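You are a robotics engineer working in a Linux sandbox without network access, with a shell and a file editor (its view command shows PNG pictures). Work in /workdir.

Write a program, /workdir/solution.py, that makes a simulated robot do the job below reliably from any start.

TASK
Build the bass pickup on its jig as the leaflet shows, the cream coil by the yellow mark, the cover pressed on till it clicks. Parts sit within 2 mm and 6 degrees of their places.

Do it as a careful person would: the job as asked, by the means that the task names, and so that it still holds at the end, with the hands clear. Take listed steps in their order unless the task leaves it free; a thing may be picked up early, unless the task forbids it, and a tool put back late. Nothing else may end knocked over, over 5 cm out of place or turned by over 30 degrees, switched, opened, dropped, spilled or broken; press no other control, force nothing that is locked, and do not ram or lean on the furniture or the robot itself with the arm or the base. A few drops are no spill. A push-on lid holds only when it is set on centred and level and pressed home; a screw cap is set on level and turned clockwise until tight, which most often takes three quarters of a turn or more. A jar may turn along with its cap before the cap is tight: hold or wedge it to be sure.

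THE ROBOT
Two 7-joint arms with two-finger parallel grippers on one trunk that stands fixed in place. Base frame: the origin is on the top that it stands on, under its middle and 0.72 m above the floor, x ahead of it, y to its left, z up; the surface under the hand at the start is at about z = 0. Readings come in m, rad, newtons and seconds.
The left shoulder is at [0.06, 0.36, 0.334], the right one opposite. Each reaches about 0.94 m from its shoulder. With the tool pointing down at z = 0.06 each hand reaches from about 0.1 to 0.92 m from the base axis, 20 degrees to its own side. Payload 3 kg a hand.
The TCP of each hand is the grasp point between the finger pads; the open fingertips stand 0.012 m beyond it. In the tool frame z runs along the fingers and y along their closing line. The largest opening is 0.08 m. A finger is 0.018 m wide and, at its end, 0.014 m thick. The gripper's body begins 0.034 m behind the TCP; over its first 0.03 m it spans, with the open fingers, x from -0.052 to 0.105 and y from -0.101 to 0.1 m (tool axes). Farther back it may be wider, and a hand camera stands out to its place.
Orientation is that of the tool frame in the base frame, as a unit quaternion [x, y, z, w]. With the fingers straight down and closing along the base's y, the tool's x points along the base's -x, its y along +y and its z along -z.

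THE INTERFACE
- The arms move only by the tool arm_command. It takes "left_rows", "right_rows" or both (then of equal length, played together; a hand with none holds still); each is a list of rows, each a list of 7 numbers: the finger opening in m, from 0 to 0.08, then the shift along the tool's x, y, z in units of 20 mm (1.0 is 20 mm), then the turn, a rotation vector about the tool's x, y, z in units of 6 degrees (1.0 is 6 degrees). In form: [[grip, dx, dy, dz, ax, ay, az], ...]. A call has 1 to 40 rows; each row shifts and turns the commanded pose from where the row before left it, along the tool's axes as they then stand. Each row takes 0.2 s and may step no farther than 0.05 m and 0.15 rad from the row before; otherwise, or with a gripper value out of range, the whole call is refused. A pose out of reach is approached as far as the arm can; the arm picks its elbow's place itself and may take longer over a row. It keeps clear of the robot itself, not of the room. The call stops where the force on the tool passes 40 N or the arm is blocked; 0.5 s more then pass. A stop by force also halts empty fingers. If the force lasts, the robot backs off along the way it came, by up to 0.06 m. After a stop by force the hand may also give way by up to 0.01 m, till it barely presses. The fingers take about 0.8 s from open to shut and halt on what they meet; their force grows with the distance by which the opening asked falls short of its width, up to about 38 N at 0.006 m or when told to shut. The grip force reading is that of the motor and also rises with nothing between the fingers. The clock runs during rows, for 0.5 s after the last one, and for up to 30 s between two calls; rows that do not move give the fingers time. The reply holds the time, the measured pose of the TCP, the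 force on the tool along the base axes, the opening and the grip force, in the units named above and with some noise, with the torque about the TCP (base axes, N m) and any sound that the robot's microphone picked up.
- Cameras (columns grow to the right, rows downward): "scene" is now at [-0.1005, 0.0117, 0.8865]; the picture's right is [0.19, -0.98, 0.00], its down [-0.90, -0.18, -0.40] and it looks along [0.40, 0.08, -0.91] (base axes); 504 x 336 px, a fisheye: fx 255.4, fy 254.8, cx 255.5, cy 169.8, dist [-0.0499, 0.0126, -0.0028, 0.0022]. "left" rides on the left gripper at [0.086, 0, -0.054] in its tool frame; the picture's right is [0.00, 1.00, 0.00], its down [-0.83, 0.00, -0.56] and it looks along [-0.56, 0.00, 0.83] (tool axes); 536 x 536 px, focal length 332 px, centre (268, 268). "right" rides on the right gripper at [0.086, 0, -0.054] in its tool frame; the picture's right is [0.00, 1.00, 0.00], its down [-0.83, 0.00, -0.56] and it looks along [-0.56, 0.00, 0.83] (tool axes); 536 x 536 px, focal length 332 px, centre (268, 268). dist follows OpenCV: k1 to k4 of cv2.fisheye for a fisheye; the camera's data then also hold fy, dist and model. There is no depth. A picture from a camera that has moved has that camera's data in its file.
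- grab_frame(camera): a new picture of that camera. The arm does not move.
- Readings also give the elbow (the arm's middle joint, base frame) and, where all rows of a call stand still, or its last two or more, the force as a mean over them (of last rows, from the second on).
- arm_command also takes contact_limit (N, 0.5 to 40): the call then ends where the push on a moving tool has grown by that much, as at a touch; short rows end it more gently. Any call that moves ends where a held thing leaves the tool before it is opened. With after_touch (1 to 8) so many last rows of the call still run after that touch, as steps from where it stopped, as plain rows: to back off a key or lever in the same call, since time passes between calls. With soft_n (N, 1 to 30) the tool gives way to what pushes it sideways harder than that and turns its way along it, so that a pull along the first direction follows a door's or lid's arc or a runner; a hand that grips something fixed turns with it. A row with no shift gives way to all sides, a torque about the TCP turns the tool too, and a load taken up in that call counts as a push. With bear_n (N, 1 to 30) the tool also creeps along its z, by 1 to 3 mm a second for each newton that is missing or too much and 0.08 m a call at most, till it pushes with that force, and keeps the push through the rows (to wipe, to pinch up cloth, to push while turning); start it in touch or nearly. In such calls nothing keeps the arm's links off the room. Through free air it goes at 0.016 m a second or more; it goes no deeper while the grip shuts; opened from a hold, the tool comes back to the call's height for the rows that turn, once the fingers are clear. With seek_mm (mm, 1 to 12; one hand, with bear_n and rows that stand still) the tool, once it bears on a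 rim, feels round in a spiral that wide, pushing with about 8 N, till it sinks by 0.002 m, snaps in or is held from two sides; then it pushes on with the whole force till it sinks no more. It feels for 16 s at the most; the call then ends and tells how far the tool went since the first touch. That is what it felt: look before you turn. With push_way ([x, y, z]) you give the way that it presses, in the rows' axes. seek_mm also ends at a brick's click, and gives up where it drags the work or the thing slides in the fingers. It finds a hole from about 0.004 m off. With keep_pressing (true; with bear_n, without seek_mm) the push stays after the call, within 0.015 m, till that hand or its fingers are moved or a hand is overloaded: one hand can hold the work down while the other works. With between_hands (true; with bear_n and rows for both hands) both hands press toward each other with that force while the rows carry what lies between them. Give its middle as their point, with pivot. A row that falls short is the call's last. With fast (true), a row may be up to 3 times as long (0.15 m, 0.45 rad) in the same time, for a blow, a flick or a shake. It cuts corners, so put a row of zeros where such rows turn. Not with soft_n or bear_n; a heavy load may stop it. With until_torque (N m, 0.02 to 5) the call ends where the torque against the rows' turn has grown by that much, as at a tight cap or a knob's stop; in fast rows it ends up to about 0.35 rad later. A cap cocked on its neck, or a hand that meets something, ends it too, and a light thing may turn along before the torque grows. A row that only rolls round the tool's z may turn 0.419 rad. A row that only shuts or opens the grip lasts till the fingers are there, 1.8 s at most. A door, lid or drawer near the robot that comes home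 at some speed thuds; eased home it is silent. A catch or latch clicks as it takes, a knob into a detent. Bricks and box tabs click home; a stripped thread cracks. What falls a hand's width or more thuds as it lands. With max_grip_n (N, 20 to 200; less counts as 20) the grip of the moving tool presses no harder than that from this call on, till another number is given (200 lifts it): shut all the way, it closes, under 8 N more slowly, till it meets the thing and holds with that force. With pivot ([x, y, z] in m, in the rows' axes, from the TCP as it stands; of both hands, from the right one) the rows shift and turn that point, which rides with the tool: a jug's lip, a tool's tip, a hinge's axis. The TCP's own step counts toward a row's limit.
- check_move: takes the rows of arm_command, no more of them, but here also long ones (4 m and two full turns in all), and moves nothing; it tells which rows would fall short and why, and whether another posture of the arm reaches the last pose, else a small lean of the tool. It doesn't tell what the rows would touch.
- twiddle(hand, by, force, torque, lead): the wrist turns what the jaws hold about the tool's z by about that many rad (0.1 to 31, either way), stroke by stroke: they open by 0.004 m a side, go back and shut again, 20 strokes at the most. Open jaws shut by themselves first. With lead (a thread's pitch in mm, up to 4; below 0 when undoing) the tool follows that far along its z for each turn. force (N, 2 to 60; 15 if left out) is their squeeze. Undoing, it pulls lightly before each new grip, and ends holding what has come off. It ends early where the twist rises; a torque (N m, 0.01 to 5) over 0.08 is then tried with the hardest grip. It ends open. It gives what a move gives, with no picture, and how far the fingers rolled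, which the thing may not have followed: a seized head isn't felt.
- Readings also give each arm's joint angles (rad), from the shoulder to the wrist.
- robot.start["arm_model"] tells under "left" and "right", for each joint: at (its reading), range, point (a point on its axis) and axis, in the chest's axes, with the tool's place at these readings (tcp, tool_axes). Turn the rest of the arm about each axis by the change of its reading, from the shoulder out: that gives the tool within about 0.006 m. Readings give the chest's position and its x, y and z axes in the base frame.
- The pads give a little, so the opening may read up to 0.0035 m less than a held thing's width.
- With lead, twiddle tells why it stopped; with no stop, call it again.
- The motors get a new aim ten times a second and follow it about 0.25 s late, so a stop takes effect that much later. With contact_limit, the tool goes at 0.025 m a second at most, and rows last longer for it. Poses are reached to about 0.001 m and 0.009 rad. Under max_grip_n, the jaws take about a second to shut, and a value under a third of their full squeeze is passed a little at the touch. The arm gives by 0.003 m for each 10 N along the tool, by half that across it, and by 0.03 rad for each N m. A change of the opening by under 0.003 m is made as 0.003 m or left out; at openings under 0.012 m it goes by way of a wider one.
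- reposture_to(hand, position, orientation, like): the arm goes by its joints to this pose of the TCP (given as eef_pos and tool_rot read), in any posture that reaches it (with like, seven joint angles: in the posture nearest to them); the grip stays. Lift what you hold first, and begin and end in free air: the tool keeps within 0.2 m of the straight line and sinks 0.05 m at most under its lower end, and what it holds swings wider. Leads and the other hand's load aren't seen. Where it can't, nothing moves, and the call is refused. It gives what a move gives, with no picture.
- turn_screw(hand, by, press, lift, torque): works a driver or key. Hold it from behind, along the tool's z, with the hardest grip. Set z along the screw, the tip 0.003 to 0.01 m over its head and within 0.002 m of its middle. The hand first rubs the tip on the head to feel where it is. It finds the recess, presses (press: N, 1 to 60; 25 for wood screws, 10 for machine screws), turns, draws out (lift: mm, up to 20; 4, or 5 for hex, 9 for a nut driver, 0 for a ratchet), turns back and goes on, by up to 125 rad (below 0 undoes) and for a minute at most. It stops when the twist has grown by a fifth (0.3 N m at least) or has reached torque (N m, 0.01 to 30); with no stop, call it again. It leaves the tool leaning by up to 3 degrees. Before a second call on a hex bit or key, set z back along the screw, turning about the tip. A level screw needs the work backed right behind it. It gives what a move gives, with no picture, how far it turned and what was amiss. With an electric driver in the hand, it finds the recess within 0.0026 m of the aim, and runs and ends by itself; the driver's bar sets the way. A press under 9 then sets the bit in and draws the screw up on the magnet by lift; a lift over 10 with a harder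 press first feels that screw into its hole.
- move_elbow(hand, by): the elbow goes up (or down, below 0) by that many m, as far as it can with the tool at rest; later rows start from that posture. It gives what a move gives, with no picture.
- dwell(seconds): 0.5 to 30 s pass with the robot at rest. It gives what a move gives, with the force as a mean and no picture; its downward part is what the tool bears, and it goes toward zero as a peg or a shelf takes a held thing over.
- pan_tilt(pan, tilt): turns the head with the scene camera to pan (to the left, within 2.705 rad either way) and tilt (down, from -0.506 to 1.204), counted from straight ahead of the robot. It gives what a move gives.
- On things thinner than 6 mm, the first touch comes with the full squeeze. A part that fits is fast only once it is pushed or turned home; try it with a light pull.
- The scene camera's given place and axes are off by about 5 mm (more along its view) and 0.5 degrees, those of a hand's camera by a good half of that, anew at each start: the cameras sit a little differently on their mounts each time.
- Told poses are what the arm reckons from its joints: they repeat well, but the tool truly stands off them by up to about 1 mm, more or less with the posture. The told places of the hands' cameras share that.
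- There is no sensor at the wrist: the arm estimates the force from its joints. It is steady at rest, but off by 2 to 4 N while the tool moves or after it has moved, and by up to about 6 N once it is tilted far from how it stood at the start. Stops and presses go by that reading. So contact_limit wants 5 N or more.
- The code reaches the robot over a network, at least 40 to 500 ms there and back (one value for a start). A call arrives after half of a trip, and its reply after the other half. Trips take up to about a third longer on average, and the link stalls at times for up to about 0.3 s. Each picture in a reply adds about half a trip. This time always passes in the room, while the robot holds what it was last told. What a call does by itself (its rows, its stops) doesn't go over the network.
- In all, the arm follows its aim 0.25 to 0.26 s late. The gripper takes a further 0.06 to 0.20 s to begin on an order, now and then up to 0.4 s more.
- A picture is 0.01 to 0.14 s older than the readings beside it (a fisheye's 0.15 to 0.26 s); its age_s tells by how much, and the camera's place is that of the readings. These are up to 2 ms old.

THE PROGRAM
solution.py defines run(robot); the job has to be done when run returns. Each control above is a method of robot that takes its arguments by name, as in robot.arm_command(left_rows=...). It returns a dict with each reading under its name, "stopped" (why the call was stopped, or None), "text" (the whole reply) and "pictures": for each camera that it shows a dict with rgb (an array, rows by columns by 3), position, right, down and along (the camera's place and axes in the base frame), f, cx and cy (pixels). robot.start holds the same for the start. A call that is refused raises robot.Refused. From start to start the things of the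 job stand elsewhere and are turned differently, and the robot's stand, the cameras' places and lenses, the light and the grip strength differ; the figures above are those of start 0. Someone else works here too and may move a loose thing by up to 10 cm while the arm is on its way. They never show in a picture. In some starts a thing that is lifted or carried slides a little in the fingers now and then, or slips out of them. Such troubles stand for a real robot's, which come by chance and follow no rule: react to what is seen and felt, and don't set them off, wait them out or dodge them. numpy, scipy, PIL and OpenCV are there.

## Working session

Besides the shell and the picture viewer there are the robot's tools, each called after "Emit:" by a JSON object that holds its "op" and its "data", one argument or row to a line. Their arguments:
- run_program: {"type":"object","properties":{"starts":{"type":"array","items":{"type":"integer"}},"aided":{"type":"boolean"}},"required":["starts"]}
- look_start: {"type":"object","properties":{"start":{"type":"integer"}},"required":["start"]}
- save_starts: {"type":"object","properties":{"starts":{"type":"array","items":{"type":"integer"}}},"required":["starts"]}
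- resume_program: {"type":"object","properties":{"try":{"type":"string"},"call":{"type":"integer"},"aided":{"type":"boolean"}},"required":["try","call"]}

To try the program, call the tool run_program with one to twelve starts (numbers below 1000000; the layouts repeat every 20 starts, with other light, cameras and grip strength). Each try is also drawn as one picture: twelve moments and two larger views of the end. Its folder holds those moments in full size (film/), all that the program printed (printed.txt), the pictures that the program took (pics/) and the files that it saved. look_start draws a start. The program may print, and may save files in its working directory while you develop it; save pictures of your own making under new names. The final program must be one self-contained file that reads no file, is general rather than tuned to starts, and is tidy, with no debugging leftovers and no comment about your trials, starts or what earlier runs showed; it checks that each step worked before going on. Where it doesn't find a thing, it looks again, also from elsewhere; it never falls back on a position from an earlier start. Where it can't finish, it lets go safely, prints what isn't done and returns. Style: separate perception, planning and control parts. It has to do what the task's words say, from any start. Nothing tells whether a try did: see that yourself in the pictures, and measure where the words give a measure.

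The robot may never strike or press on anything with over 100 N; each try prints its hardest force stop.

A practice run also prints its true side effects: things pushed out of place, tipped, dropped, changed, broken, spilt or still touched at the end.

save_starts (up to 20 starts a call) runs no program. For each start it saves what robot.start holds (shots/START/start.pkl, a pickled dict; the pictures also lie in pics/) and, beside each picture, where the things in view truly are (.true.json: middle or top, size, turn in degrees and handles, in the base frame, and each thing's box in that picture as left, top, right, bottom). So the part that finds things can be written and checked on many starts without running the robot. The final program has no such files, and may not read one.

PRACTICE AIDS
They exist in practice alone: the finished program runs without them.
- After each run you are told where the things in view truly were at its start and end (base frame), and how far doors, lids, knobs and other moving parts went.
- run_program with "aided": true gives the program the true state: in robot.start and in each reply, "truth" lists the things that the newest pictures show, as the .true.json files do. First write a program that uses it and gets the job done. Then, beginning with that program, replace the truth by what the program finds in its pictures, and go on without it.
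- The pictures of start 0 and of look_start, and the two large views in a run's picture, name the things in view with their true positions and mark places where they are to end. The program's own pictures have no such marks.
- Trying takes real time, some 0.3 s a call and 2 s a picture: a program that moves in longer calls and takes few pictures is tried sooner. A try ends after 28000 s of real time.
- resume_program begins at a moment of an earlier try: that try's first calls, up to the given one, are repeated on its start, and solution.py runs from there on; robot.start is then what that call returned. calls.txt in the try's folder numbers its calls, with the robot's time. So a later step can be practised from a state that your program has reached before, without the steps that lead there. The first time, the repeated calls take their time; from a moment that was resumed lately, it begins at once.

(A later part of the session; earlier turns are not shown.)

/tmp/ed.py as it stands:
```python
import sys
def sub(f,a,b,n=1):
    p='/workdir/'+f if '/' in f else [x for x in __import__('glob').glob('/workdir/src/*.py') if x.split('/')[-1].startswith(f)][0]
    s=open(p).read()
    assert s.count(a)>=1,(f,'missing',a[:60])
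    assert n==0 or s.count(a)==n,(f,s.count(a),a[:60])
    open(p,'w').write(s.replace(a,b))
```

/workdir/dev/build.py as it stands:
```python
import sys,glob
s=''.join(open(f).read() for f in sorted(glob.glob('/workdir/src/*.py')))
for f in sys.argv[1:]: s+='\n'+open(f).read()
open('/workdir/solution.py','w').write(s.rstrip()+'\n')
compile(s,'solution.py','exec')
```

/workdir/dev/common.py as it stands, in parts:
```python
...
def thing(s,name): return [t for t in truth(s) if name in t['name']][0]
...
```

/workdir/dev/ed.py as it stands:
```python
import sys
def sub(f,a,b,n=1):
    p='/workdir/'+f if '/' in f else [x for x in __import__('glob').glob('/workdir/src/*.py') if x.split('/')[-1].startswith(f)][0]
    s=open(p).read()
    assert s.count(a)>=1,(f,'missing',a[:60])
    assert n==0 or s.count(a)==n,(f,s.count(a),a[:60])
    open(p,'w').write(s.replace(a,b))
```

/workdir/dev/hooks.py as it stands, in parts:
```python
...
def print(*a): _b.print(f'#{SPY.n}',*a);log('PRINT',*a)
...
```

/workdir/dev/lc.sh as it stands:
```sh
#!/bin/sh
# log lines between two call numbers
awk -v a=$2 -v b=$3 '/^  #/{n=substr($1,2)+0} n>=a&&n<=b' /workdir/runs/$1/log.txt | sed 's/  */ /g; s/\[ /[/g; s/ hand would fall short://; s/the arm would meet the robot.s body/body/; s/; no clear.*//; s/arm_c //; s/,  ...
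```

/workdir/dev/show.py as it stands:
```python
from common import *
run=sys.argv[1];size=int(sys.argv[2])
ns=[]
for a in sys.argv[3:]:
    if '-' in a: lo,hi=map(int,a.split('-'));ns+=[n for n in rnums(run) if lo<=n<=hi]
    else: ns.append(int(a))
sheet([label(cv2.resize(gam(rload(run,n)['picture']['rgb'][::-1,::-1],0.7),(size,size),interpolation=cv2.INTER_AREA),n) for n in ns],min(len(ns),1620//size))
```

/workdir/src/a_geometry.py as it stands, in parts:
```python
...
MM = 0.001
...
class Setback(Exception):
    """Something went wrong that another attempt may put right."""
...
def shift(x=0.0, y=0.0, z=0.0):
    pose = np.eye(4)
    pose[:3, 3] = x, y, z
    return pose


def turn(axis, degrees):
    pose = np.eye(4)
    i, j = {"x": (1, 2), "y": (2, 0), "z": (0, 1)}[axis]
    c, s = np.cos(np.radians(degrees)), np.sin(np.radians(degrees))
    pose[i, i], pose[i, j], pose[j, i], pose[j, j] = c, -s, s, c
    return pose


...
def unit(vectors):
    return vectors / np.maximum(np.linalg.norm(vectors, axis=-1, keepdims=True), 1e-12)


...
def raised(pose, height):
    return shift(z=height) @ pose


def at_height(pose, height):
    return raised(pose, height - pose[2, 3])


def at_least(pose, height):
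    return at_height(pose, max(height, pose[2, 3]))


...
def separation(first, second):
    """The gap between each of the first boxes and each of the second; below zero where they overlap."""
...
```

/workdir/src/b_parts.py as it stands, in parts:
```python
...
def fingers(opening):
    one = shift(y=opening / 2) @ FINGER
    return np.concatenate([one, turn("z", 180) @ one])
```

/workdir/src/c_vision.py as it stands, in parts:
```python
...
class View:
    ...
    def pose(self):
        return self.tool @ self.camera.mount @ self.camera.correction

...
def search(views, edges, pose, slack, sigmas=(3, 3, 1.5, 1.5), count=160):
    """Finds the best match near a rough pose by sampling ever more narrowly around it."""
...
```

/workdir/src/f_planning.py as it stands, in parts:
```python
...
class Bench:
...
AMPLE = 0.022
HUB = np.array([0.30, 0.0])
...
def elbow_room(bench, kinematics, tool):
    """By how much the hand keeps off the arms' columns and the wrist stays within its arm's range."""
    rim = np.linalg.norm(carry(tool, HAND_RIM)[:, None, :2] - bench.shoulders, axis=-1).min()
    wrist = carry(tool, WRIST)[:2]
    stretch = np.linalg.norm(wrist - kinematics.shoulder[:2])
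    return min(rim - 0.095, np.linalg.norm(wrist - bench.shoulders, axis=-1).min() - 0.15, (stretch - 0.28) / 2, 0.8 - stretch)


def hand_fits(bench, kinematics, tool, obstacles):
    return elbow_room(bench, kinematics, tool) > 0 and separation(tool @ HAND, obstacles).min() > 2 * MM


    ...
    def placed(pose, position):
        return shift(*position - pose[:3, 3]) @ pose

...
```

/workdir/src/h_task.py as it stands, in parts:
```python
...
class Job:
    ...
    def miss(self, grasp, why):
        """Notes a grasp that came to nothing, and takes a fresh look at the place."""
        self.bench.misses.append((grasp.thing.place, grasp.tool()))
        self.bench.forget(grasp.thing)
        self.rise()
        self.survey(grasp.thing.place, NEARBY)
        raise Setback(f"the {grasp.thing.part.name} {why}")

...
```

Emit:
{"op": "run_program", "data": {
  "starts": [14,17,19,5,6],
  "aided": true
}}

```text
start 14: the program ran to its end; ended at 1097 s after 676 calls; force stops 0; side effects: none; picture: runs/021_start14/film.png
truly, at the start (base frame, m): pickup base plate middle [0.265, 0.375, 0.02], turned -90.0 degrees; ferrite bar middle [0.265, 0.26, 0.019], turned -90.0 degrees; cream coil middle [0.402, 0.309, 0.011], turned -85.0 degrees; red coil middle [0.331, 0.176, 0.007], turned -172.0 degrees; pickup cover middle [0.317, -0.262, 0.017], turned 70.0 degrees; boom microphone middle [0.48, -0.12, 0.287], turned 90.0 degrees; pedal leaflet middle [0.604, 0.03, 0.133], turned -90.0 degrees; pickup jig middle [0.29, 0.07, 0.027], turned -90.0 degrees; coil board middle [0.305, 0.32, 0.008], turned -90.0 degrees; pickup leaflet middle [0.604, 0.455, 0.133], turned -90.0 degrees
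truly, at the end (base frame, m): cream coil middle [0.278, 0.07, 0.035], turned 90.0 degrees; silver pole piece middle [0.278, 0.042, 0.033], turned -153.0 degrees; silver pole piece middle [0.278, 0.08, 0.033], turned -136.0 degrees; silver pole piece middle [0.278, 0.099, 0.033], turned 27.0 degrees; silver pole piece middle [0.278, 0.061, 0.033], turned -114.0 degrees; red coil middle [0.302, 0.07, 0.035], turned -90.0 degrees; gold pole piece middle [0.302, 0.099, 0.033], turned -7.0 degrees; gold pole piece middle [0.302, 0.06, 0.033], turned -137.0 degrees; gold pole piece middle [0.302, 0.079, 0.033], turned 46.0 degrees; gold pole piece middle [0.302, 0.042, 0.033], turned 59.0 degrees; pickup cover middle [0.29, 0.07, 0.032], turned 90.0 degrees; pickup jig middle [0.29, 0.07, 0.027], turned -90.0 degrees; pole board middle [0.27, -0.165, 0.008], turned -90.0 degrees; boom microphone middle [0.48, -0.12, 0.287], turned 90.0 degrees; coil board middle [0.305, 0.32, 0.008], turned -90.0 degrees; pedal leaflet middle [0.604, 0.03, 0.133], turned -90.0 degrees
#186 Setback: the cream coil has something in the fingers' way.
#230 Setback: the cream coil has something in the fingers' way.
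#427 Setback: the silver pole piece is not where it was.
#676 The pickup is built.

start 17: the program ran to its end; ended at 804 s after 876 calls; force stops 0; side effects: pu cover is still touched; picture: runs/021_start17/film.png
truly, at the start (base frame, m): pickup base plate middle [0.252, 0.302, 0.02], turned -75.0 degrees; ferrite bar middle [0.281, 0.19, 0.019], turned -75.0 degrees; cream coil middle [0.352, 0.307, 0.015], turned 12.0 degrees; red coil middle [0.396, 0.242, 0.015], turned 67.0 degrees; pickup cover middle [0.225, -0.304, 0.019], turned 120.0 degrees; boom microphone middle [0.48, -0.17, 0.287], turned 90.0 degrees; pedal leaflet middle [0.604, -0.02, 0.133], turned -90.0 degrees; pickup jig middle [0.29, 0.02, 0.027], turned -90.0 degrees; pole board middle [0.27, -0.215, 0.008], turned -90.0 degrees; coil board middle [0.305, 0.259, 0.008], turned -75.0 degrees; pickup leaflet middle [0.604, 0.405, 0.133], turned -90.0 degrees
truly, at the end (base frame, m): cream coil middle [0.278, 0.02, 0.035], turned 90.0 degrees; red coil middle [0.302, 0.019, 0.035], turned 90.0 degrees; pickup cover middle [0.226, -0.297, 0.082], turned 120.0 degrees; pole board middle [0.27, -0.215, 0.008], turned -90.0 degrees; boom microphone middle [0.48, -0.17, 0.287], turned 90.0 degrees; pickup jig middle [0.29, 0.02, 0.027], turned -90.0 degrees
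#506 Setback: the left arm was stopped on its way.
#507 Setback: the left arm was stopped on its way.
#548 Setback: there is no free spot on the table.
#589 Setback: there is no free spot on the table.
#630 Setback: there is no free spot on the table.
#671 Setback: there is no free spot on the table.
#712 Setback: there is no free spot on the table.
#753 Setback: there is no free spot on the table.
#794 Setback: there is no free spot on the table.
#835 Setback: there is no free spot on the table.
#835 Stopped: the cover could not be fitted.
#876 Stopped: there is no free spot on the table.
#876 Not done: cover.

start 19: the program ran to its end; ended at 823 s after 494 calls; force stops 0; side effects: none; picture: runs/021_start19/film.png
truly, at the start (base frame, m): pickup base plate middle [0.264, 0.361, 0.02], turned -93.0 degrees; ferrite bar middle [0.259, 0.246, 0.019], turned -93.0 degrees; cream coil middle [0.349, 0.36, 0.015], turned -93.0 degrees; red coil middle [0.392, 0.224, 0.012], turned -83.0 degrees; gold pole piece middle [0.363, -0.104, 0.011], turned 179.0 degrees; pickup cover middle [0.205, -0.237, 0.019], turned -28.0 degrees; boom microphone middle [0.48, -0.12, 0.287], turned 90.0 degrees; pedal leaflet middle [0.604, 0.03, 0.133], turned -90.0 degrees; pickup jig middle [0.29, 0.07, 0.027], turned -90.0 degrees; coil board middle [0.302, 0.305, 0.008], turned -93.0 degrees; pickup leaflet middle [0.604, 0.455, 0.133], turned -90.0 degrees; pole board middle [0.27, -0.165, 0.008], turned -90.0 degrees
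truly, at the end (base frame, m): cream coil middle [0.278, 0.07, 0.035], turned -90.0 degrees; silver pole piece middle [0.278, 0.08, 0.033], turned 168.0 degrees; silver pole piece middle [0.278, 0.099, 0.033], turned 156.0 degrees; silver pole piece middle [0.278, 0.041, 0.033], turned -161.0 degrees; silver pole piece middle [0.278, 0.061, 0.033], turned -24.0 degrees; red coil middle [0.302, 0.07, 0.035], turned -90.0 degrees; gold pole piece middle [0.302, 0.098, 0.033], turned 9.0 degrees; gold pole piece middle [0.302, 0.042, 0.033], turned 179.0 degrees; gold pole piece middle [0.302, 0.06, 0.033], turned 112.0 degrees; gold pole piece middle [0.302, 0.079, 0.033], turned 144.0 degrees; pickup cover middle [0.291, 0.07, 0.032], turned -90.0 degrees; pickup jig middle [0.29, 0.07, 0.027], turned -90.0 degrees; pole board middle [0.27, -0.165, 0.008], turned -90.0 degrees; coil board middle [0.302, 0.305, 0.008], turned -93.0 degrees; boom microphone middle [0.48, -0.12, 0.287], turned 90.0 degrees; pedal leaflet middle [0.604, 0.03, 0.133], turned -90.0 degrees
#494 The pickup is built.

start 5: the program ran to its end; ended at 706 s after 527 calls; force stops 0; side effects: none; picture: runs/021_start5/film.png
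truly, at the start (base frame, m): pickup base plate middle [0.265, 0.375, 0.02], turned -90.0 degrees; ferrite bar middle [0.265, 0.26, 0.019], turned -90.0 degrees; cream coil middle [0.375, 0.32, 0.015], turned 154.0 degrees; red coil middle [0.379, 0.205, 0.015], turned 114.0 degrees; gold pole piece middle [0.354, -0.1, 0.011], turned 7.0 degrees; pickup cover middle [0.209, -0.274, 0.017], turned -157.0 degrees; boom microphone middle [0.48, -0.12, 0.287], turned 90.0 degrees; pedal leaflet middle [0.604, 0.03, 0.133], turned -90.0 degrees; pickup jig middle [0.29, 0.07, 0.027], turned -90.0 degrees; coil board middle [0.305, 0.32, 0.008], turned -90.0 degrees
truly, at the end (base frame, m): cream coil middle [0.278, 0.07, 0.035], turned 90.0 degrees; silver pole piece middle [0.278, 0.098, 0.033], turned 9.0 degrees; silver pole piece middle [0.278, 0.079, 0.033], turned 82.0 degrees; silver pole piece middle [0.278, 0.041, 0.033], turned 27.0 degrees; silver pole piece middle [0.278, 0.06, 0.033], turned -117.0 degrees; red coil middle [0.302, 0.07, 0.035], turned 90.0 degrees; gold pole piece middle [0.303, 0.041, 0.033], turned 84.0 degrees; gold pole piece middle [0.303, 0.079, 0.033], turned 8.0 degrees; gold pole piece middle [0.303, 0.098, 0.033], turned -87.0 degrees; gold pole piece middle [0.303, 0.06, 0.033], turned -153.0 degrees; pickup cover middle [0.291, 0.07, 0.032], turned -90.0 degrees; pickup jig middle [0.29, 0.07, 0.027], turned -90.0 degrees; pole board middle [0.27, -0.165, 0.008], turned -90.0 degrees; boom microphone middle [0.48, -0.12, 0.287], turned 90.0 degrees; coil board middle [0.305, 0.32, 0.008], turned -90.0 degrees; pedal leaflet middle [0.604, 0.03, 0.133], turned -90.0 degrees
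#527 The pickup is built.

start 6: the program ran to its end; ended at 714 s after 522 calls; force stops 0; side effects: none; picture: runs/021_start6/film.png
truly, at the start (base frame, m): pickup base plate middle [0.265, 0.34, 0.02], turned -85.0 degrees; ferrite bar middle [0.274, 0.225, 0.019], turned -85.0 degrees; cream coil middle [0.404, 0.321, 0.01], turned -85.0 degrees; silver pole piece middle [0.356, -0.16, 0.011], turned 177.0 degrees; silver pole piece middle [0.364, -0.192, 0.011], turned -46.0 degrees; red coil middle [0.37, 0.236, 0.015], turned -172.0 degrees; gold pole piece middle [0.356, -0.095, 0.011], turned 120.0 degrees; pickup cover middle [0.291, -0.258, 0.019], turned -94.0 degrees; boom microphone middle [0.48, -0.12, 0.287], turned 90.0 degrees; pedal leaflet middle [0.604, 0.03, 0.133], turned -90.0 degrees; pickup jig middle [0.29, 0.07, 0.027], turned -90.0 degrees; pole board middle [0.27, -0.165, 0.008], turned -90.0 degrees; coil board middle [0.309, 0.288, 0.008], turned -85.0 degrees; pickup leaflet middle [0.596, 0.457, 0.133], turned -91.0 degrees
truly, at the end (base frame, m): cream coil middle [0.278, 0.069, 0.035], turned 90.0 degrees; silver pole piece middle [0.278, 0.079, 0.033], turned -135.0 degrees; silver pole piece middle [0.278, 0.098, 0.033], turned -45.0 degrees; silver pole piece middle [0.278, 0.041, 0.033], turned -46.0 degrees; silver pole piece middle [0.278, 0.06, 0.033], turned -81.0 degrees; red coil middle [0.303, 0.07, 0.035], turned -90.0 degrees; gold pole piece middle [0.302, 0.079, 0.033], turned 120.0 degrees; gold pole piece middle [0.302, 0.098, 0.033], turned -83.0 degrees; gold pole piece middle [0.302, 0.06, 0.033], turned -173.0 degrees; gold pole piece middle [0.303, 0.042, 0.033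], turned 142.0 degrees; pickup cover middle [0.29, 0.07, 0.032], turned -90.0 degrees; pickup jig middle [0.29, 0.07, 0.027], turned -90.0 degrees; coil board middle [0.309, 0.288, 0.008], turned -85.0 degrees; pole board middle [0.27, -0.165, 0.008], turned -90.0 degrees; boom microphone middle [0.48, -0.12, 0.287], turned 90.0 degrees; pedal leaflet middle [0.604, 0.03, 0.133], turned -90.0 degrees
#194 Setback: the cream coil slipped out of the fingers.
#194 The cream coil is not on its seat.
#522 The pickup is built.
```

```bash
cd /workdir && dev/lc.sh 021_start17 490 510 330; echo; dev/lc.sh 021_start14 135 245 210 | grep -v "gap 79.9\|STOCK"
```

```text
 #490 check left row 17 18 19 (row 17: body; short by 0.041 m and 0.0 rad; another posture of the arm reac
 #491 check left row 16 18 19 20 (row 16: body; short by 0.005 m and 0.0 rad; another posture of the arm 
 #492 check left row 25 (row 25: body; short by 0.004 m and 0.017 rad; another posture of the arm reaches th
 #493 check left row 19 20 21 (row 19: body; short by 0.027 m and 0.0 rad; another posture of the arm reac
 #494 check left row 19 20 21 (row 19: body; short by 0.017 m and 0.0 rad; another posture of the arm reac
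 #495 check left row 12 14 15 16 (row 12: body; short by 0.023 m and 0.017 rad; another posture of the ar
 #496 check left row 14 16 17 18 (row 14: body; short by 0.026 m and 0.0 rad; another posture of the arm 
 #498 l t=725.4 [251. -330.3 99.5] F [0.81 1.41 0.34] gap 67.7 0.2 q [1.14 0.89 0.21 1.31 -0.14 1.09 0.32]
GRASP left cover [225.2 -303.9 8.1] s0.68 err [0.2 0.1 0.6] yaw 0.2 tilt 0.0/0 to the table cost 17.2 open 68.0 pitch 8 hold [-46. 0. 21.] head -60
SECOND True 0.63 [0.47 -0.02 0.06 0. -0. 0.08] err [0. 0.5 0.6] yaw 0.3 tilt 0.0/0
 #501 l t=729.3 [247.5 -343.2 59.3] F [2.0 0.6 1.6] gap 67.7 0.1 {'cl': 8.0} q [1.17 1.0 0.2 1.21 -0.16 1.07 0.33]
SECOND True 0.62 [0.09 0. 0.21 0. -0. -0.01] err [-0. 0.5 0.8] yaw 0.3 tilt 0.0/0
 #504 l t=733.7 [248. -343.6 28.8] F [0.3 -0.7 0.5] gap 67.7 0.0 {'cl': 8.0} q [1.17 1.07 0.2 1.17 -0.16 1.06 0.32]
 #505 l t=735.4 [247.9 -343.7 28.9] F [0.79 -0.86 0.66] gap 53.0 45.6 q [1.17 1.08 0.2 1.16 -0.16 1.06 0.32]
 #506 l t=736.8 [249.6 -336.9 77.9] F [-0.1 -0.9 -2.2] gap 53.0 44.9 q [1.16 0.96 0.21 1.25 -0.15 1.1 0.32] left hand out of reach approached as far as the arm can: row 4 (row 4: body; short by 0.018 m and 0.0 rad)
PRINT Setback: the left arm was stopped on its way.
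LAYDOWN
 #507 l t=738.3 [249.3 -336.5 92.2] F [0.4 1.5 -1.0] gap 53.0 45.0 q [1.15 0.93 0.21 1.25 -0.15 1.12 0.32] left hand out of reach approached as far as the arm can: row 3 (row 3: body; short by 0.014 m and 0.0 rad)
PRINT Setback: the left arm was stopped on its way.
LAYDOWN
 #508 check left row 1 2 (row 1: body; short by 0.038 m and 0.122 rad; another posture of the arm reaches t
 #509 check left row 1 2 3 4 5 6 7 8 9 18 19 (row 1: body; short by 0.038 m and 0.0 rad; another p
 #510 check left row 1 2 3 4 5 6 7 8 9 18 19 20 21 22 (row 1: body; short by 0.038 m and 0.0 ra

 #136 r t=225.3 [289.9 68.8 76.9] F [-0.6 0.3 0.0] gap 11.3 31.5 q [0.62 0.35 0.41 2.42 -0.35 0.42 -0.24]
INHAND 0.87 0.86 [-0.32 -0.1 -0.01 -0.01 0.3 -0.04] slid [-0.1 -0.06 -0.17 -0.1 0.2 0.01] err [-0.1 -0.6 -0.7] yaw 0.2 tilt 0.4/0
JIGCHECK True 0.68 [-0.03 0.1 0.26] err [0.3 0.1 -0.5] yaw 0.1 tilt 0.0/0
 #139 r t=227.8 [290.2 69.8 77. ] F [-0.3 0.3 0.3] gap 11.3 30.6 q [0.62 0.36 0.41 2.42 -0.36 0.42 -0.24]
 #140 r t=233.1 [291.1 69.7 38.5] F [-0.3 0.5 1.8] gap 11.3 31.1 {'cl': 8.0} q [0.71 0.46 0.31 2.39 -0.42 0.35 -0.2] stopped in row 22 (right hand): touch
 #141 r t=234.5 [290.5 69.8 94.7] F [-0.6 0.8 -0.5] gap 11.3 30.9 q [0.62 0.3 0.42 2.43 -0.29 0.46 -0.29]
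 #143 r t=236.0 [289.8 69.5 76.5] F [-0.2 -0.2 0.4] gap 11.3 31.2 q [0.65 0.35 0.38 2.43 -0.34 0.4 -0.24]
INHAND 0.88 0.87 [-0.02 -0.03 0.01 0. 0.13 0.02] slid [0.28 -0.06 -0.2 -0.01 -0.01 -0.06] err [-0.2 -0.1 -0.1] yaw -0.3 tilt 0.2/0
JIGCHECK True 0.68 [-0.11 -0.09 0.17] err [0.2 0.1 -0.5] yaw 0.1 tilt 0.0/0
 #146 r t=238.5 [289.5 69.4 76.5] F [-0.1 -0.8 -0.2] gap 11.3 30.9 q [0.64 0.35 0.39 2.43 -0.33 0.4 -0.27]
 #147 r t=243.7 [290.3 69.8 35.7] F [0.1 -0.1 1.7] gap 11.3 30.7 {'cl': 8.0} q [0.7 0.47 0.31 2.39 -0.42 0.33 -0.2]
 #148 r t=244.6 [290. 69.9 36.9] F [0.6 0.0 -0.7] gap 11.3 31.2 q [0.7 0.46 0.31 2.4 -0.42 0.33 -0.2]
 #149 r t=245.9 [290.1 69.9 37. ] F [0.71 0.25 -0.45] gap 14.0 0.0 q [0.7 0.46 0.31 2.4 -0.42 0.33 -0.2]
 #150 r t=251.6 [289.7 66. 43.4] F [-0.3 1.2 0.2] gap 14.4 0.0 q [0.68 0.44 0.33 2.41 -0.4 0.33 -0.21]
 #151 r t=252.9 [289.7 65.4 94.6] F [0.1 0.1 -1.2] gap 14.4 0.1 q [0.6 0.3 0.44 2.45 -0.28 0.44 -0.3]
 #153 r t=254.5 [290.4 89.7 100.6] F [0.34 -0.55 -0.43] gap 80.0 0.1 q [0.62 0.33 0.44 2.37 -0.28 0.49 -0.28]
 #157 r t=259.0 [307.1 80.1 100.8] F [-1.63 0.92 -0.77] gap 80.0 0.1 q [0.79 0.3 0.25 2.38 -0.16 0.48 0.65]
JIGCHECK True 0.7 [0.32 -0.02 -0.08] err [0.2 0. -0.5] yaw 0.1 tilt 0.0/0
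SEAT ferrite bar (np.float64(0.59) array([-0.48 0.13 -1.79 2.11 2.17 1.52])) [-0.41 0.57 0.47] err [0.2 -1. 0. ] yaw -0.9 tilt 0.0/0
===== cream coil [0. -12. 28.]
 #161 r t=264.0 [409.8 309. 94.7] F [-1.62 0.49 -0.46] gap 37.8 0.0 q [0.78 1.05 0.46 1.12 -0.29 1.1 -0.49]
GRASP right cream coil [401.3 308.9 4.6] s0.58 err [1.2 -0.1 -0.2] yaw 0.4 tilt 17.1/26 to the table cost 5.1 open 37.5 pitch 0 hold [0. 0. 14.] head 96
SECOND True 0.74 [0.5 1.23 -1.34 6.06 0. -0.82] err [0.3 0.3 -1.4] yaw -0.4 tilt 23.2/26
 #164 r t=268.3 [411.4 309.6 46.7] F [-1.1 1.1 -1.2] gap 37.8 0.0 {'cl': 8.0} q [0.79 1.22 0.47 0.94 -0.24 1.18 -0.55]
SECOND True 0.64 [-0.39 0.53 0.52 2.42 0.18 -0.02] err [0.3 -0.1 -0.8] yaw -0.3 tilt 25.6/26
 #167 r t=272.9 [406.1 309.1 21.3] F [-1.9 0.4 0.3] gap 37.4 0.1 {'cl': 8.0} q [0.8 1.28 0.47 0.89 -0.23 1.19 -0.56] stopped in row 11 (right hand): touch
 #168 r t=274.6 [403.7 304.5 94.4] F [-1.4 0.4 -0.4] gap 37.8 0.1 q [0.75 1.11 0.5 1.03 -0.21 1.23 -0.54]
SURVEY (array([0.3995 0.3088]) array([0.12 0.13]))
 #170 r t=278.4 [398.8 309.4 157.6] F [0.45 0.03 -0.53] gap 80.0 0.1 q [0.76 0.86 0.53 1.35 -0.7 1.02 -1.65]
 #174 r t=284.9 [399.2 309.2 157.4] F [-1.5 -1.4 -1.2] gap 80.0 0.1 q [0.94 1.03 0.26 0.91 -0.11 1.4 0.6]
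 #175 r t=288.0 [398.9 309.6 157.8] F [-0.5 1.93 -0.66] gap 80.0 0.1 q [0.96 0.8 0.15 1.35 0.12 0.94 1.77]
 #179 r t=294.6 [366.2 308.7 156.7] F [-0.6 -0.8 -0.6] gap 80.0 0.1 q [0.93 0.95 0.4 1.09 -0.46 1.35 -0.48]
 #180 r t=296.5 [360.3 309.4 157.1] F [-0.61 -0.56 0.1] gap 80.0 0.0 q [0.89 0.89 0.46 1.24 -0.58 1.23 -0.91]
 #184 r t=301.9 [399.7 348.7 157.1] F [0.45 0.73 0.54] gap 80.0 0.1 q [0.68 0.99 0.69 1.26 -0.78 0.94 -2.43]
PRINT Setback: the cream coil has something in the fingers' way.
 #188 r t=322.8 [407.7 317.3 95.2] F [-1.62 0.79 0.09] gap 37.4 0.0 q [0.78 1.1 0.5 1.06 -0.33 1.14 -0.46]
GRASP right cream coil [401.3 309.1 4.5] s0.70 err [1.3 0.1 -0.4] yaw -0.5 tilt 17.8/26 to the table cost 6.3 open 37.5 pitch 0 hold [-9. 0. 14.] head 95
SECOND True 0.72 [-0.31 -1.05 -1.49 -4.27 0.11 0.15] err [0.3 0.3 -1.6] yaw -0.4 tilt 22.0/26
 #191 r t=327.1 [410.8 317.7 46.3] F [-1.3 0.8 0.7] gap 37.4 0.1 {'cl': 8.0} q [0.79 1.24 0.5 0.92 -0.3 1.17 -0.52]
SECOND True 0.66 [0.51 -0.84 0.76 -3.13 -0.57 -0.15] err [0.1 -0.2 -0.7] yaw -0.4 tilt 25.1/26
 #194 r t=331.6 [404.2 318.5 20.9] F [-2.6 0.9 0.2] gap 37.4 0.1 {'cl': 8.0} q [0.82 1.33 0.5 0.8 -0.28 1.23 -0.55] stopped in row 10 (right hand): touch
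 #195 r t=333.4 [401.8 306.8 95.2] F [-0.1 0.1 -0.2] gap 37.4 0.0 q [0.74 1.12 0.53 1.03 -0.26 1.23 -0.51]
SURVEY (array([0.3994 0.3087]) array([0.12 0.13]))
 #197 r t=337.2 [399.5 308.1 157.1] F [-0.55 0.02 -0.85] gap 80.0 0.0 q [0.74 0.87 0.57 1.35 -0.73 1.04 -1.64]
 #201 r t=343.7 [399.7 308.1 157.4] F [-1.4 -0.1 -1.1] gap 80.0 0.0 q [0.92 1.02 0.29 0.94 -0.14 1.38 0.61]
 #202 r t=346.9 [400.6 308.1 156.5] F [-0.17 1.61 -0.27] gap 80.0 0.0 q [0.92 0.8 0.18 1.36 0.09 0.93 1.78]
 #206 r t=353.5 [365.3 309.2 157.7] F [0.6 0.2 -1.5] gap 80.0 0.1 q [0.92 0.96 0.43 1.08 -0.48 1.37 -0.48]
 #207 r t=355.4 [358.8 309.1 157.8] F [0.78 -0.59 -0.66] gap 80.0 0.0 q [0.87 0.89 0.49 1.24 -0.6 1.24 -0.9]
 #211 r t=360.8 [399.3 348.6 156.8] F [-0.25 0.84 1.0] gap 80.0 0.2 q [0.66 1.01 0.74 1.25 -0.83 0.97 -2.41]
 #215 r t=380.9 [361.5 309.3 120.6] F [0.67 0.3 -0.14] gap 80.0 0.0 q [0.88 0.94 0.47 1.25 -0.62 1.17 -0.88]
 #219 r t=385.1 [361.1 348.6 121.1] F [0.42 -0.48 0.57] gap 80.0 0.0 q [0.84 1.01 0.58 1.2 -0.79 1.07 -1.57]
 #223 r t=391.6 [388.3 295.3 121.5] F [-2.6 0.3 0.2] gap 80.0 0.0 q [0.86 0.99 0.37 1.1 -0.2 1.27 0.65]
 #224 r t=394.8 [401.5 269.2 121.2] F [0.02 1.96 0.95] gap 80.0 0.1 q [0.88 0.75 0.2 1.55 0.1 0.81 1.74]
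 #228 r t=400.1 [401.6 269.7 121.4] F [-1.16 -1.84 -0.67] gap 80.0 0.1 q [0.81 0.94 0.38 1.21 -0.26 1.25 0.4]
PRINT Setback: the cream coil has something in the fingers' way.
 #232 r t=414.6 [409.2 299.6 94.6] F [-1.75 0.1 0.05] gap 33.1 0.0 q [0.71 1.05 0.54 1.16 -0.36 1.12 -0.46]
GRASP right cream coil [400.6 309. 4.6] s0.61 err [0.7 0.1 -0.2] yaw -0.1 tilt 18.9/26 to the table cost 8.3 open 32.7 pitch 0 hold [9. -0. 14.] head 95
SECOND True 0.79 [0.24 -0.96 -0.16 -5.65 -0.46 -0.37] err [0.4 -0.2 -0.3] yaw -0.3 tilt 24.5/26
 #235 r t=418.9 [412.6 300. 46.6] F [-1.7 -0.1 0.0] gap 33.1 0.1 {'cl': 8.0} q [0.74 1.21 0.54 1.0 -0.32 1.18 -0.52]
SECOND True 0.64 [-0.41 0.2 -0.68 -0.46 0.43 0.14] err [0.3 0.2 -1. ] yaw -0.3 tilt 25.0/26
 #238 r t=423.4 [405.8 300.8 20.2] F [-2.3 -3.1 6.1] gap 32.8 0.1 {'cl': 8.0} q [0.74 1.25 0.53 0.99 -0.32 1.14 -0.52]
 #239 r t=424.9 [406.1 301.3 19.2] F [-1.57 -1.02 4.58] gap 23.4 31.1 q [0.74 1.26 0.54 0.98 -0.31 1.15 -0.53]
 #240 r t=426.5 [405. 301. 95.2] F [0.2 0.7 -0.6] gap 23.0 31.1 q [0.7 1.12 0.6 1.05 -0.32 1.23 -0.5]
LAYDOWN
 #242 r t=430.6 [400.6 0.6 63.9] F [-0.4 0.8 -0.6] gap 23.0 31.3 q [0.59 0.38 0.2 2.39 -0.19 0.39 0.95]
 #243 r t=434.5 [399.9 0.8 17.1] F [-0.2 -0.7 1.0] gap 23.0 31.2 {'cl': 8.0} q [0.63 0.51 0.14 2.36 -0.24 0.3 0.99]
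 #244 r t=436.0 [399.8 0.8 17. ] F [-0.22 -0.75 1.2] gap 35.1 0.0 q [0.63 0.51 0.14 2.36 -0.24 0.3 0.99]
 #245 r t=437.7 [399.6 0.4 95.9] F [-0.1 -0.2 -1.2] gap 35.1 0.0 q [0.57 0.3 0.23 2.41 -0.14 0.46 0.92]
SURVEY (array([0.4078 0.0022]) array([0.06 0.06]))
```

```bash
cd /workdir && cat > dev/probe17.py <<'E'
import re
def run(robot):
    r=robot.start;print(r['left_eef_pos'],r['right_joint angles'],r['right_elbow'],r['left_elbow'])
    R=Rotation.from_quat(r['left_tool_rot']).as_matrix()
    def chk(d,g=0.0):
        s=R.T@np.array(d)/1000/.02
        txt=robot.check_move(left_rows=[[g,*s.tolist(),0,0,0]])['text']
        m=re.search(r'meet the (\S+).*?short by ([\d.]+) m and ([\d.]+)',txt)
        return 'OK' if 'every row' in txt else m[1][0]+str(round(float(m[2])*1000))+('*' if 'another' in txt else ''),txt
    for z in (0,20,40,60,80,100,140):
        print(z,[chk([x,y,z])[0] for x,y in((0,0),(-5,0),(-10,0),(5,0),(10,0),(20,0),(0,10),(0,20),(0,-10))])
    print(chk([0,10,60])[1])
E
python dev/build.py dev/probe17.py
```

```text
(no output)
```

Emit:
{"op": "resume_program", "data": {
  "try": "021_start17",
  "call": 505
}}

```text
start 17: the program ran to its end; ended at 746 s after 64 calls; force stops 0; side effects: pu cover is still touched; picture: runs/022_start17/film.png
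truly, at the start (base frame, m): pickup base plate middle [0.252, 0.302, 0.02], turned -75.0 degrees; ferrite bar middle [0.281, 0.19, 0.019], turned -75.0 degrees; cream coil middle [0.352, 0.307, 0.015], turned 12.0 degrees; red coil middle [0.396, 0.242, 0.015], turned 67.0 degrees; pickup cover middle [0.225, -0.304, 0.019], turned 120.0 degrees; boom microphone middle [0.48, -0.17, 0.287], turned 90.0 degrees; pedal leaflet middle [0.604, -0.02, 0.133], turned -90.0 degrees; pickup jig middle [0.29, 0.02, 0.027], turned -90.0 degrees; pole board middle [0.27, -0.215, 0.008], turned -90.0 degrees; coil board middle [0.305, 0.259, 0.008], turned -75.0 degrees; pickup leaflet middle [0.604, 0.405, 0.133], turned -90.0 degrees
truly, at the end (base frame, m): cream coil middle [0.278, 0.02, 0.035], turned 90.0 degrees; red coil middle [0.302, 0.019, 0.035], turned 90.0 degrees; pickup cover middle [0.225, -0.304, 0.019], turned 120.0 degrees; pole board middle [0.27, -0.215, 0.008], turned -90.0 degrees; pickup jig middle [0.29, 0.02, 0.027], turned -90.0 degrees; boom microphone middle [0.48, -0.17, 0.287], turned 90.0 degrees
[0.2481, -0.3436, 0.029] [0.449, -0.202, -1.459, 2.498, -0.01, 0.405, 0.003] [0.0459, -0.4582, 0.6449] [0.1681, 0.062, 0.413]
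0 ['OK', 'r4', 'r10', 'OK', 'OK', 'OK', 'r9', 'r19', 'OK']
20 ['OK', 'r18', 'r21', 'OK', 'OK', 'OK', 'r18', 'r26', 'OK']
40 ['OK', 'r34', 'r39', 'OK', 'OK', 'OK', 'r32', 'r41', 'OK']
60 ['OK', 'r51', 'r57', 'OK', 'OK', 'OK', 'r47', 'r57', 'OK']
80 ['OK', 'r68', 'r74', 'OK', 'OK', 'OK', 'r62*', 'r73', 'OK']
100 ['OK', 'r83*', 'r94', 'OK', 'OK', 'OK', 'r75*', 'r89*', 'OK']
140 ['OK', 'r118*', 'r130*', 'OK', 'OK', 'OK', 'r108*', 'r125*', 'OK']
left hand would fall short: row 1 (row 1: the arm would meet the robot's body; short by 0.047 m and 0.0 rad; no clear posture reaches the last pose from here; it does with the tool turned by [-0.122, 0.227, 0.035] rad about the base axes)
```

```bash
cd /workdir/dev && python - <<'E'
from ed import sub
sub('f','''    """A pose over a tool pose; where room is tight, it is drawn toward the middle of the table."""
    inward = unit(HUB - tool[:2, 3]) * max(AMPLE - elbow_room(bench, kinematics, tool), 0)
    return shift(*inward) @ at_least(tool, height)
''','''    """A pose over a tool pose; where room is tight, it is drawn to the side that has more."""
    lack = np.clip(AMPLE - elbow_room(bench, kinematics, tool), 0, AMPLE)
    options = [shift(*lack * turn("z", way)[:2, 0]) @ at_least(tool, height) for way in range(0, 360, 20)]
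    return max(options, key=lambda pose: elbow_room(bench, kinematics, pose))
''')
sub('f','''    def placed(pose, position):
        return shift(*position - pose[:3, 3]) @ pose

    hub, obstacles = np.r_[HUB, max(start[2, 3], end[2, 3])], bench.obstacles()
    allowance = min(elbow_room(bench, kinematics, start), 0) - MM
    for stops in ([], [placed(end, start[:3, 3])], [placed(start, end[:3, 3])], [placed(start, hub), placed(end, hub)]):
''','''    def placed(pose, x, y):
        return shift(x - pose[0, 3], y - pose[1, 3]) @ at_height(pose, max(start[2, 3], end[2, 3]))

    obstacles = bench.obstacles()
    allowance = min(elbow_room(bench, kinematics, start), elbow_room(bench, kinematics, end), AMPLE / 2) - MM
    by_hub = [placed(start, *HUB), placed(end, *HUB)]
    by_lane = [placed(start, HUB[0], start[1, 3]), *by_hub, placed(end, HUB[0], end[1, 3])]
    for stops in ([], [placed(end, *start[:2, 3])], [placed(start, *end[:2, 3])], by_hub, by_lane[:-1], by_lane[1:], by_lane):
''')
sub('f','''        stretch = np.diag([1 + margin / 0.012, 1, 1, 1])
        swept = stretch @ np.concatenate([fingers(grasp.width), fingers(opening + 2 * margin)])
        tool, near = grasp.tool(), obstacles[grasp.thing]
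        if (all(separation(grasp.tool(back) @ swept, near).min() > 0 for back in (0, 0.015))
                and all(hand_fits(bench, kinematics, pose, near) for pose in (tool, grasp.tool(0.03)))):
''','''        tool, near = grasp.tool(), obstacles[grasp.thing]
        if (grasp.clearance(near, opening, margin) > 0
                and all(hand_fits(bench, kinematics, pose, near) for pose in (tool, grasp.tool(0.03)))):
''')
sub('f','''        return self.thing.pose @ self.basis @ raised(self.hold, back)
''','''        return self.thing.pose @ self.basis @ raised(self.hold, back)

    def clearance(self, obstacles, opening, margin=0.0):
        """How far the fingers, widened by a margin, keep from the obstacles as they come down and close."""
        swept = np.diag([1 + margin / 0.012, 1, 1, 1]) @ np.concatenate([fingers(self.width), fingers(opening + 2 * margin)])
        return min(separation(self.tool(back) @ swept, obstacles).min() for back in (0, 0.015))
''')
sub('h','''                self.miss(grasp, "is not where it was")
''','''                self.miss(grasp, "is not where it was")
            if grasp.clearance(self.bench.obstacles(thing), grasp.opening) < -MM:
                raise Setback(f"the {thing.part.name} needs another grasp")
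''')
E
cd ..; dev/lc.sh 021_start14 395 432 310 | grep -v "gap 79.9\|gap 80"; dev/lc.sh 021_start6 150 225 210 | grep -v "gap 79.9\|gap 80"
```

```text
 #395 l t=664.5 [277.9 60. 95. ] F [-1.6 1.4 0.5] gap 16.4 0.1 q [0.68 0.04 0.25 2.82 -0.02 0.28 -0.61]
JIGCHECK True 0.59 [-0.2 -0.12 -0.08] err [-0.4 -0.2 -0.2] yaw 0.5 tilt 0.0/0
SEAT silver pole piece (np.float64(0.37) array([-0.02 0.05 -0.76 0.  0.  -0. ])) [0.78 0.31 0.4 ] err [-0.4 0.2 0.3] yaw 0.0 tilt 0.0/0
===== silver pole piece [28.5 -12. 33. ]
 #401 l t=671.5 [358.6 -112.6 95.8] F [-1.26 0.55 -0.56] gap 23.8 0.1 q [0.56 0.46 0.44 2.18 -0.35 0.57 -1.88]
GRASP left silver pole piece [349.3 -112.4 4.7] s1.04 err [-0.7 -0.4 -0.3] yaw 0.0 tilt 90.0/90 to the other hand cost 4.0 open 23.5 pitch 0 hold [10. -0. 8.] head -179
SECOND True 0.5 [0.01 -1.11 -0.49 -1.03 0. 0. ] err [-1.2 -1.5 -0.3] yaw 0.0 tilt 90.0/90
 #404 l t=675.9 [358.5 -113.1 42.4] F [-1.3 0.9 0.1] gap 23.8 0.1 {'cl': 8.0} q [0.61 0.58 0.36 2.15 -0.44 0.48 -1.8]
SECOND False -0.03 [-0.02 0.06 0.01 -0.43 0. 0. ] err [-28.2 46.6 -0.2] yaw 0.0 tilt 90.0/90
 #407 l t=679.0 [357.8 -112.9 94.9] F [-1.2 0.6 -1.5] gap 23.8 0.1 q [0.58 0.46 0.41 2.18 -0.34 0.56 -1.87]
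SURVEY (array([0.3488 -0.1135]) array([0.12 0.13]))
STOCK pole b[269 -167 0]t0s0.61 coil b[305 320 0]t0s0.63 cover[316 -262 6]t9s0.59 silver[378 -161 5]t90s1.00 gold p[211 -130 19]t0s1.17 gold p[192 -174 5]t90s0.95 gold p[230 -41 11]t0s0.94 gold p[279 -30 5]t90s0.83
PRINT Setback: the silver pole piece is not where it was.
 #429 l t=712.9 [374.5 -151.8 94.8] F [-0.87 -0.08 -0.53] gap 23.0 0.1 q [0.87 0.52 0.15 2.02 -0.12 0.62 -0.16]
GRASP left silver pole piece [377.8 -161.5 4.8] s1.00 err [0.8 -1.5 -0.2] yaw 0.0 tilt 90.0/90 to the other hand cost 3.2 open 23.5 pitch 0 hold [10. -0. 8.] head -72
SECOND True 0.48 [0.03 0.92 0.97 -4.71 0. -0. ] err [-0.4 -0.8 -0.2] yaw 0.0 tilt 90.0/90
 #432 l t=717.4 [373.4 -151.5 42.4] F [-0.9 -0.7 0.4] gap 23.0 0.0 {'cl': 8.0} q [0.9 0.62 0.11 2.0 -0.13 0.52 -0.06]
JIGCHECK True 0.71 [0.02 -0.31 -0. ] err [-0. -0.2 -0.3] yaw -0.0 tilt 0.0/0
SEAT ferrite bar (np.float64(0.56) array([0.38 -0.35 -0.05 0.42 1.47 0.69])) [-0.4 0.54 0.46] err [-0. -0.2 0.2] yaw -0.0 tilt 0.0/0
===== cream coil [0. -12. 28.]
 #155 r t=229.9 [411.6 309.9 94.6] F [-0.58 -0.4 -0.51] gap 37.5 0.0 q [0.79 1.1 0.47 1.03 -0.28 1.19 -0.5]
GRASP right cream coil [401.6 320.7 4.2] s0.72 err [-0. -0.1 0.3] yaw -0.2 tilt 21.1/22 to the table cost 6.3 open 37.5 pitch 0 hold [-9. 0. 16.] head 95
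SECOND True 0.82 [-0.32 0.27 0. 0.6 -0.56 0.18] err [-0.2 -0.5 0.4] yaw -0.3 tilt 21.8/22
 #158 r t=233.7 [412.1 312.4 49.3] F [-1.0 -0.3 -0.1] gap 37.5 0.1 {'cl': 8.0} q [0.81 1.2 0.45 0.97 -0.28 1.15 -0.51]
SECOND True 0.69 [-0.12 0.18 0.16 0.39 -0.05 0.05] err [-0.2 -0.6 0.6] yaw -0.2 tilt 22.1/22
 #161 r t=237.7 [406.2 311.1 19.4] F [-1.3 -1.7 0.1] gap 37.5 0.0 {'cl': 8.0} q [0.81 1.24 0.45 0.97 -0.28 1.11 -0.52]
 #162 r t=239.1 [406.5 311.1 20.3] F [-1.07 -1.74 0.9] gap 23.5 33.5 q [0.81 1.24 0.45 0.97 -0.28 1.11 -0.52]
 #163 r t=240.6 [406.2 310.8 94.3] F [-0.6 -0.7 -1.5] gap 23.0 33.6 q [0.78 1.09 0.47 1.04 -0.26 1.18 -0.5]
LAYDOWN
 #165 r t=244.4 [399. 0.1 62.9] F [-1.1 -1.3 -0.9] gap 22.7 34.2 q [0.7 0.37 0.1 2.4 -0.1 0.37 0.88]
 #166 r t=248.2 [399.6 -0.1 17.7] F [-1.6 -1.5 1.3] gap 22.7 33.9 {'cl': 8.0} q [0.73 0.5 0.07 2.37 -0.12 0.28 0.91]
 #167 r t=249.7 [399.4 -0.3 16.8] F [-1.41 -1.61 1.17] gap 34.7 0.1 q [0.73 0.5 0.07 2.37 -0.12 0.27 0.91]
 #168 r t=251.3 [399. -0.7 94.2] F [-1.2 -0.7 -1.2] gap 34.7 0.1 q [0.7 0.29 0.11 2.42 -0.08 0.44 0.87]
SURVEY (array([0.409 0.001]) array([0.06 0.06]))
STOCK pole b[270 -166 0]t0s0.67 coil b[309 288 0]t0s0.61 cover[291 -258 8]t0s0.56 red co[370 235 8]t0s0.81 cream [410 0 0]t0s0.80 silver[247 -140 19]t0s1.21 silver[248 -174 19]t0s1.17 silver[364 -192 11]t0s1.05
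 #186 r t=280.9 [411. 0.5 95.3] F [-1.46 -0.26 -0.08] gap 37.5 0.1 q [0.13 0.38 0.62 2.37 -0.47 0.5 -2.01]
GRASP right cream coil [4.1e+02 -4.0e-01 0.0e+00] s0.80 err [-0. -0.4 -0.5] yaw -0.1 tilt 0.0/0 to the jig cost 1.0 open 37.5 pitch 0 hold [0. 0. 14.] head 180
SECOND True 0.83 [0.13 0.35 0.08 -0. -0. 0.12] err [0.1 -0. -0.4] yaw -0.0 tilt 0.0/0
 #189 r t=284.9 [409.7 -1.3 44.7] F [-1.6 -1.4 0.8] gap 37.5 0.1 {'cl': 8.0} q [0.22 0.51 0.5 2.34 -0.6 0.42 -1.92]
SECOND True 0.7 [0.04 -0. -0.08 0. -0. -0. ] err [0.2 -0. -0.5] yaw -0.0 tilt 0.0/0
 #192 r t=288.9 [409.8 0. 13.5] F [-1.8 -0.9 -0.7] gap 37.5 0.0 {'cl': 8.0} q [0.28 0.59 0.42 2.3 -0.68 0.37 -1.85]
 #193 r t=290.4 [409.8 0. 13.5] F [-1.75 -0.85 -0.68] gap 22.7 33.3 q [0.28 0.59 0.42 2.3 -0.68 0.37 -1.85]
 #194 r t=292.1 [408.8 -0.1 94.2] F [-1.2 -0.9 -0.1] gap 0.0 23.2 q [0.12 0.38 0.63 2.37 -0.48 0.5 -2.0] stopped in row 5 (right hand): the held thing left the tool; the commanded pose is now the 
PRINT Setback: the cream coil slipped out of the fingers.
PRINT The cream coil is not on its seat.
SURVEY (array([0.4097 -0. ]) array([0.12 0.13]))
STOCK pole b[270 -166 0]t0s0.67 coil b[309 288 0]t0s0.61 cover[291 -258 8]t0s0.56 red co[370 235 8]t0s0.81 cream [413 -41 0]t0s0.79 silver[247 -140 19]t0s1.21 silver[248 -174 19]t0s1.17 silver[364 -192 11]t0s1.
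 #213 r t=333.6 [411.6 -40.8 95. ] F [-1.05 -2.08 0.13] gap 37.3 0.1 q [0.23 0.28 0.46 2.47 -0.3 0.43 -1.93]
GRASP right cream coil [412.8 -41. -0. ] s0.79 err [-0.2 0. -0.5] yaw -0.5 tilt 0.0/180 to the jig cost 0.8 open 37.5 pitch 0 hold [0. 0. 14.] head 166
SECOND True 0.84 [0.16 0.19 0.02 -0. -0. 0.07] err [0. 0.2 -0.5] yaw -0.4 tilt 0.0/180
 #216 r t=337.6 [412.5 -40.6 45.1] F [-2.2 -1.0 0.3] gap 37.3 0.2 {'cl': 8.0} q [0.32 0.42 0.35 2.44 -0.44 0.34 -1.83]
SECOND True 0.68 [0.01 0.07 0.07 -0. -0. 0.01] err [0. 0.2 -0.4] yaw -0.4 tilt 0.0/180
 #219 r t=341.6 [412.6 -41.1 13.7] F [-0.8 -0.8 0.0] gap 37.3 0.1 {'cl': 8.0} q [0.37 0.51 0.28 2.4 -0.51 0.28 -1.78]
 #220 r t=343.1 [412.5 -41.1 13.7] F [-0.84 -0.69 0.07] gap 22.7 34.1 q [0.37 0.51 0.28 2.4 -0.51 0.28 -1.78]
 #221 r t=344.7 [412.8 -41.3 94.2] F [0.3 -1.0 -1.3] gap 22.7 34.3 q [0.21 0.29 0.48 2.47 -0.31 0.44 -1.93]
 #223 r t=347.7 [277.9 69.8 77.4] F [-1.4 -1.6 -0.8] gap 22.7 33.9 q [0.74 0.33 0.32 2.44 -0.25 0.4 -0.3]
INHAND 0.55 0.52 [-0.45 -0.1 -0.29 0.01 -0.77 -0.02] slid [0.49 -0.11 -0.66 0.07 -0.73 0.04] err [-0.1 -0.5 0.6] yaw -0.0 tilt 1.0/180
JIGCHECK False 0.64 [1.71 0.28 -0.25] err [-0. -0.2 -0.3] yaw -0.0 tilt 0.0/0
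```

```bash
cd /workdir && ls runs/021_start6/*.pkl | sed -n '30,60p' | xargs -n1 basename | tr '\n' ' '; python dev/show.py 021_start6 536 188 191 215 218
```

```text
v0079.pkl v0083.pkl v0088.pkl v0093.pkl v0097.pkl v0101.pkl v0104.pkl v0111.pkl v0121.pkl v0125.pkl v0129.pkl v0132.pkl v0139.pkl v0149.pkl v0153.pkl v0157.pkl v0160.pkl v0172.pkl v0176.pkl v0180.pkl v0184.pkl v0188.pkl v0191.pkl v0198.pkl v0202.pkl v0206.pkl v0211.pkl v0215.pkl v0218.pkl v0225.pkl v0230.pkl 
```

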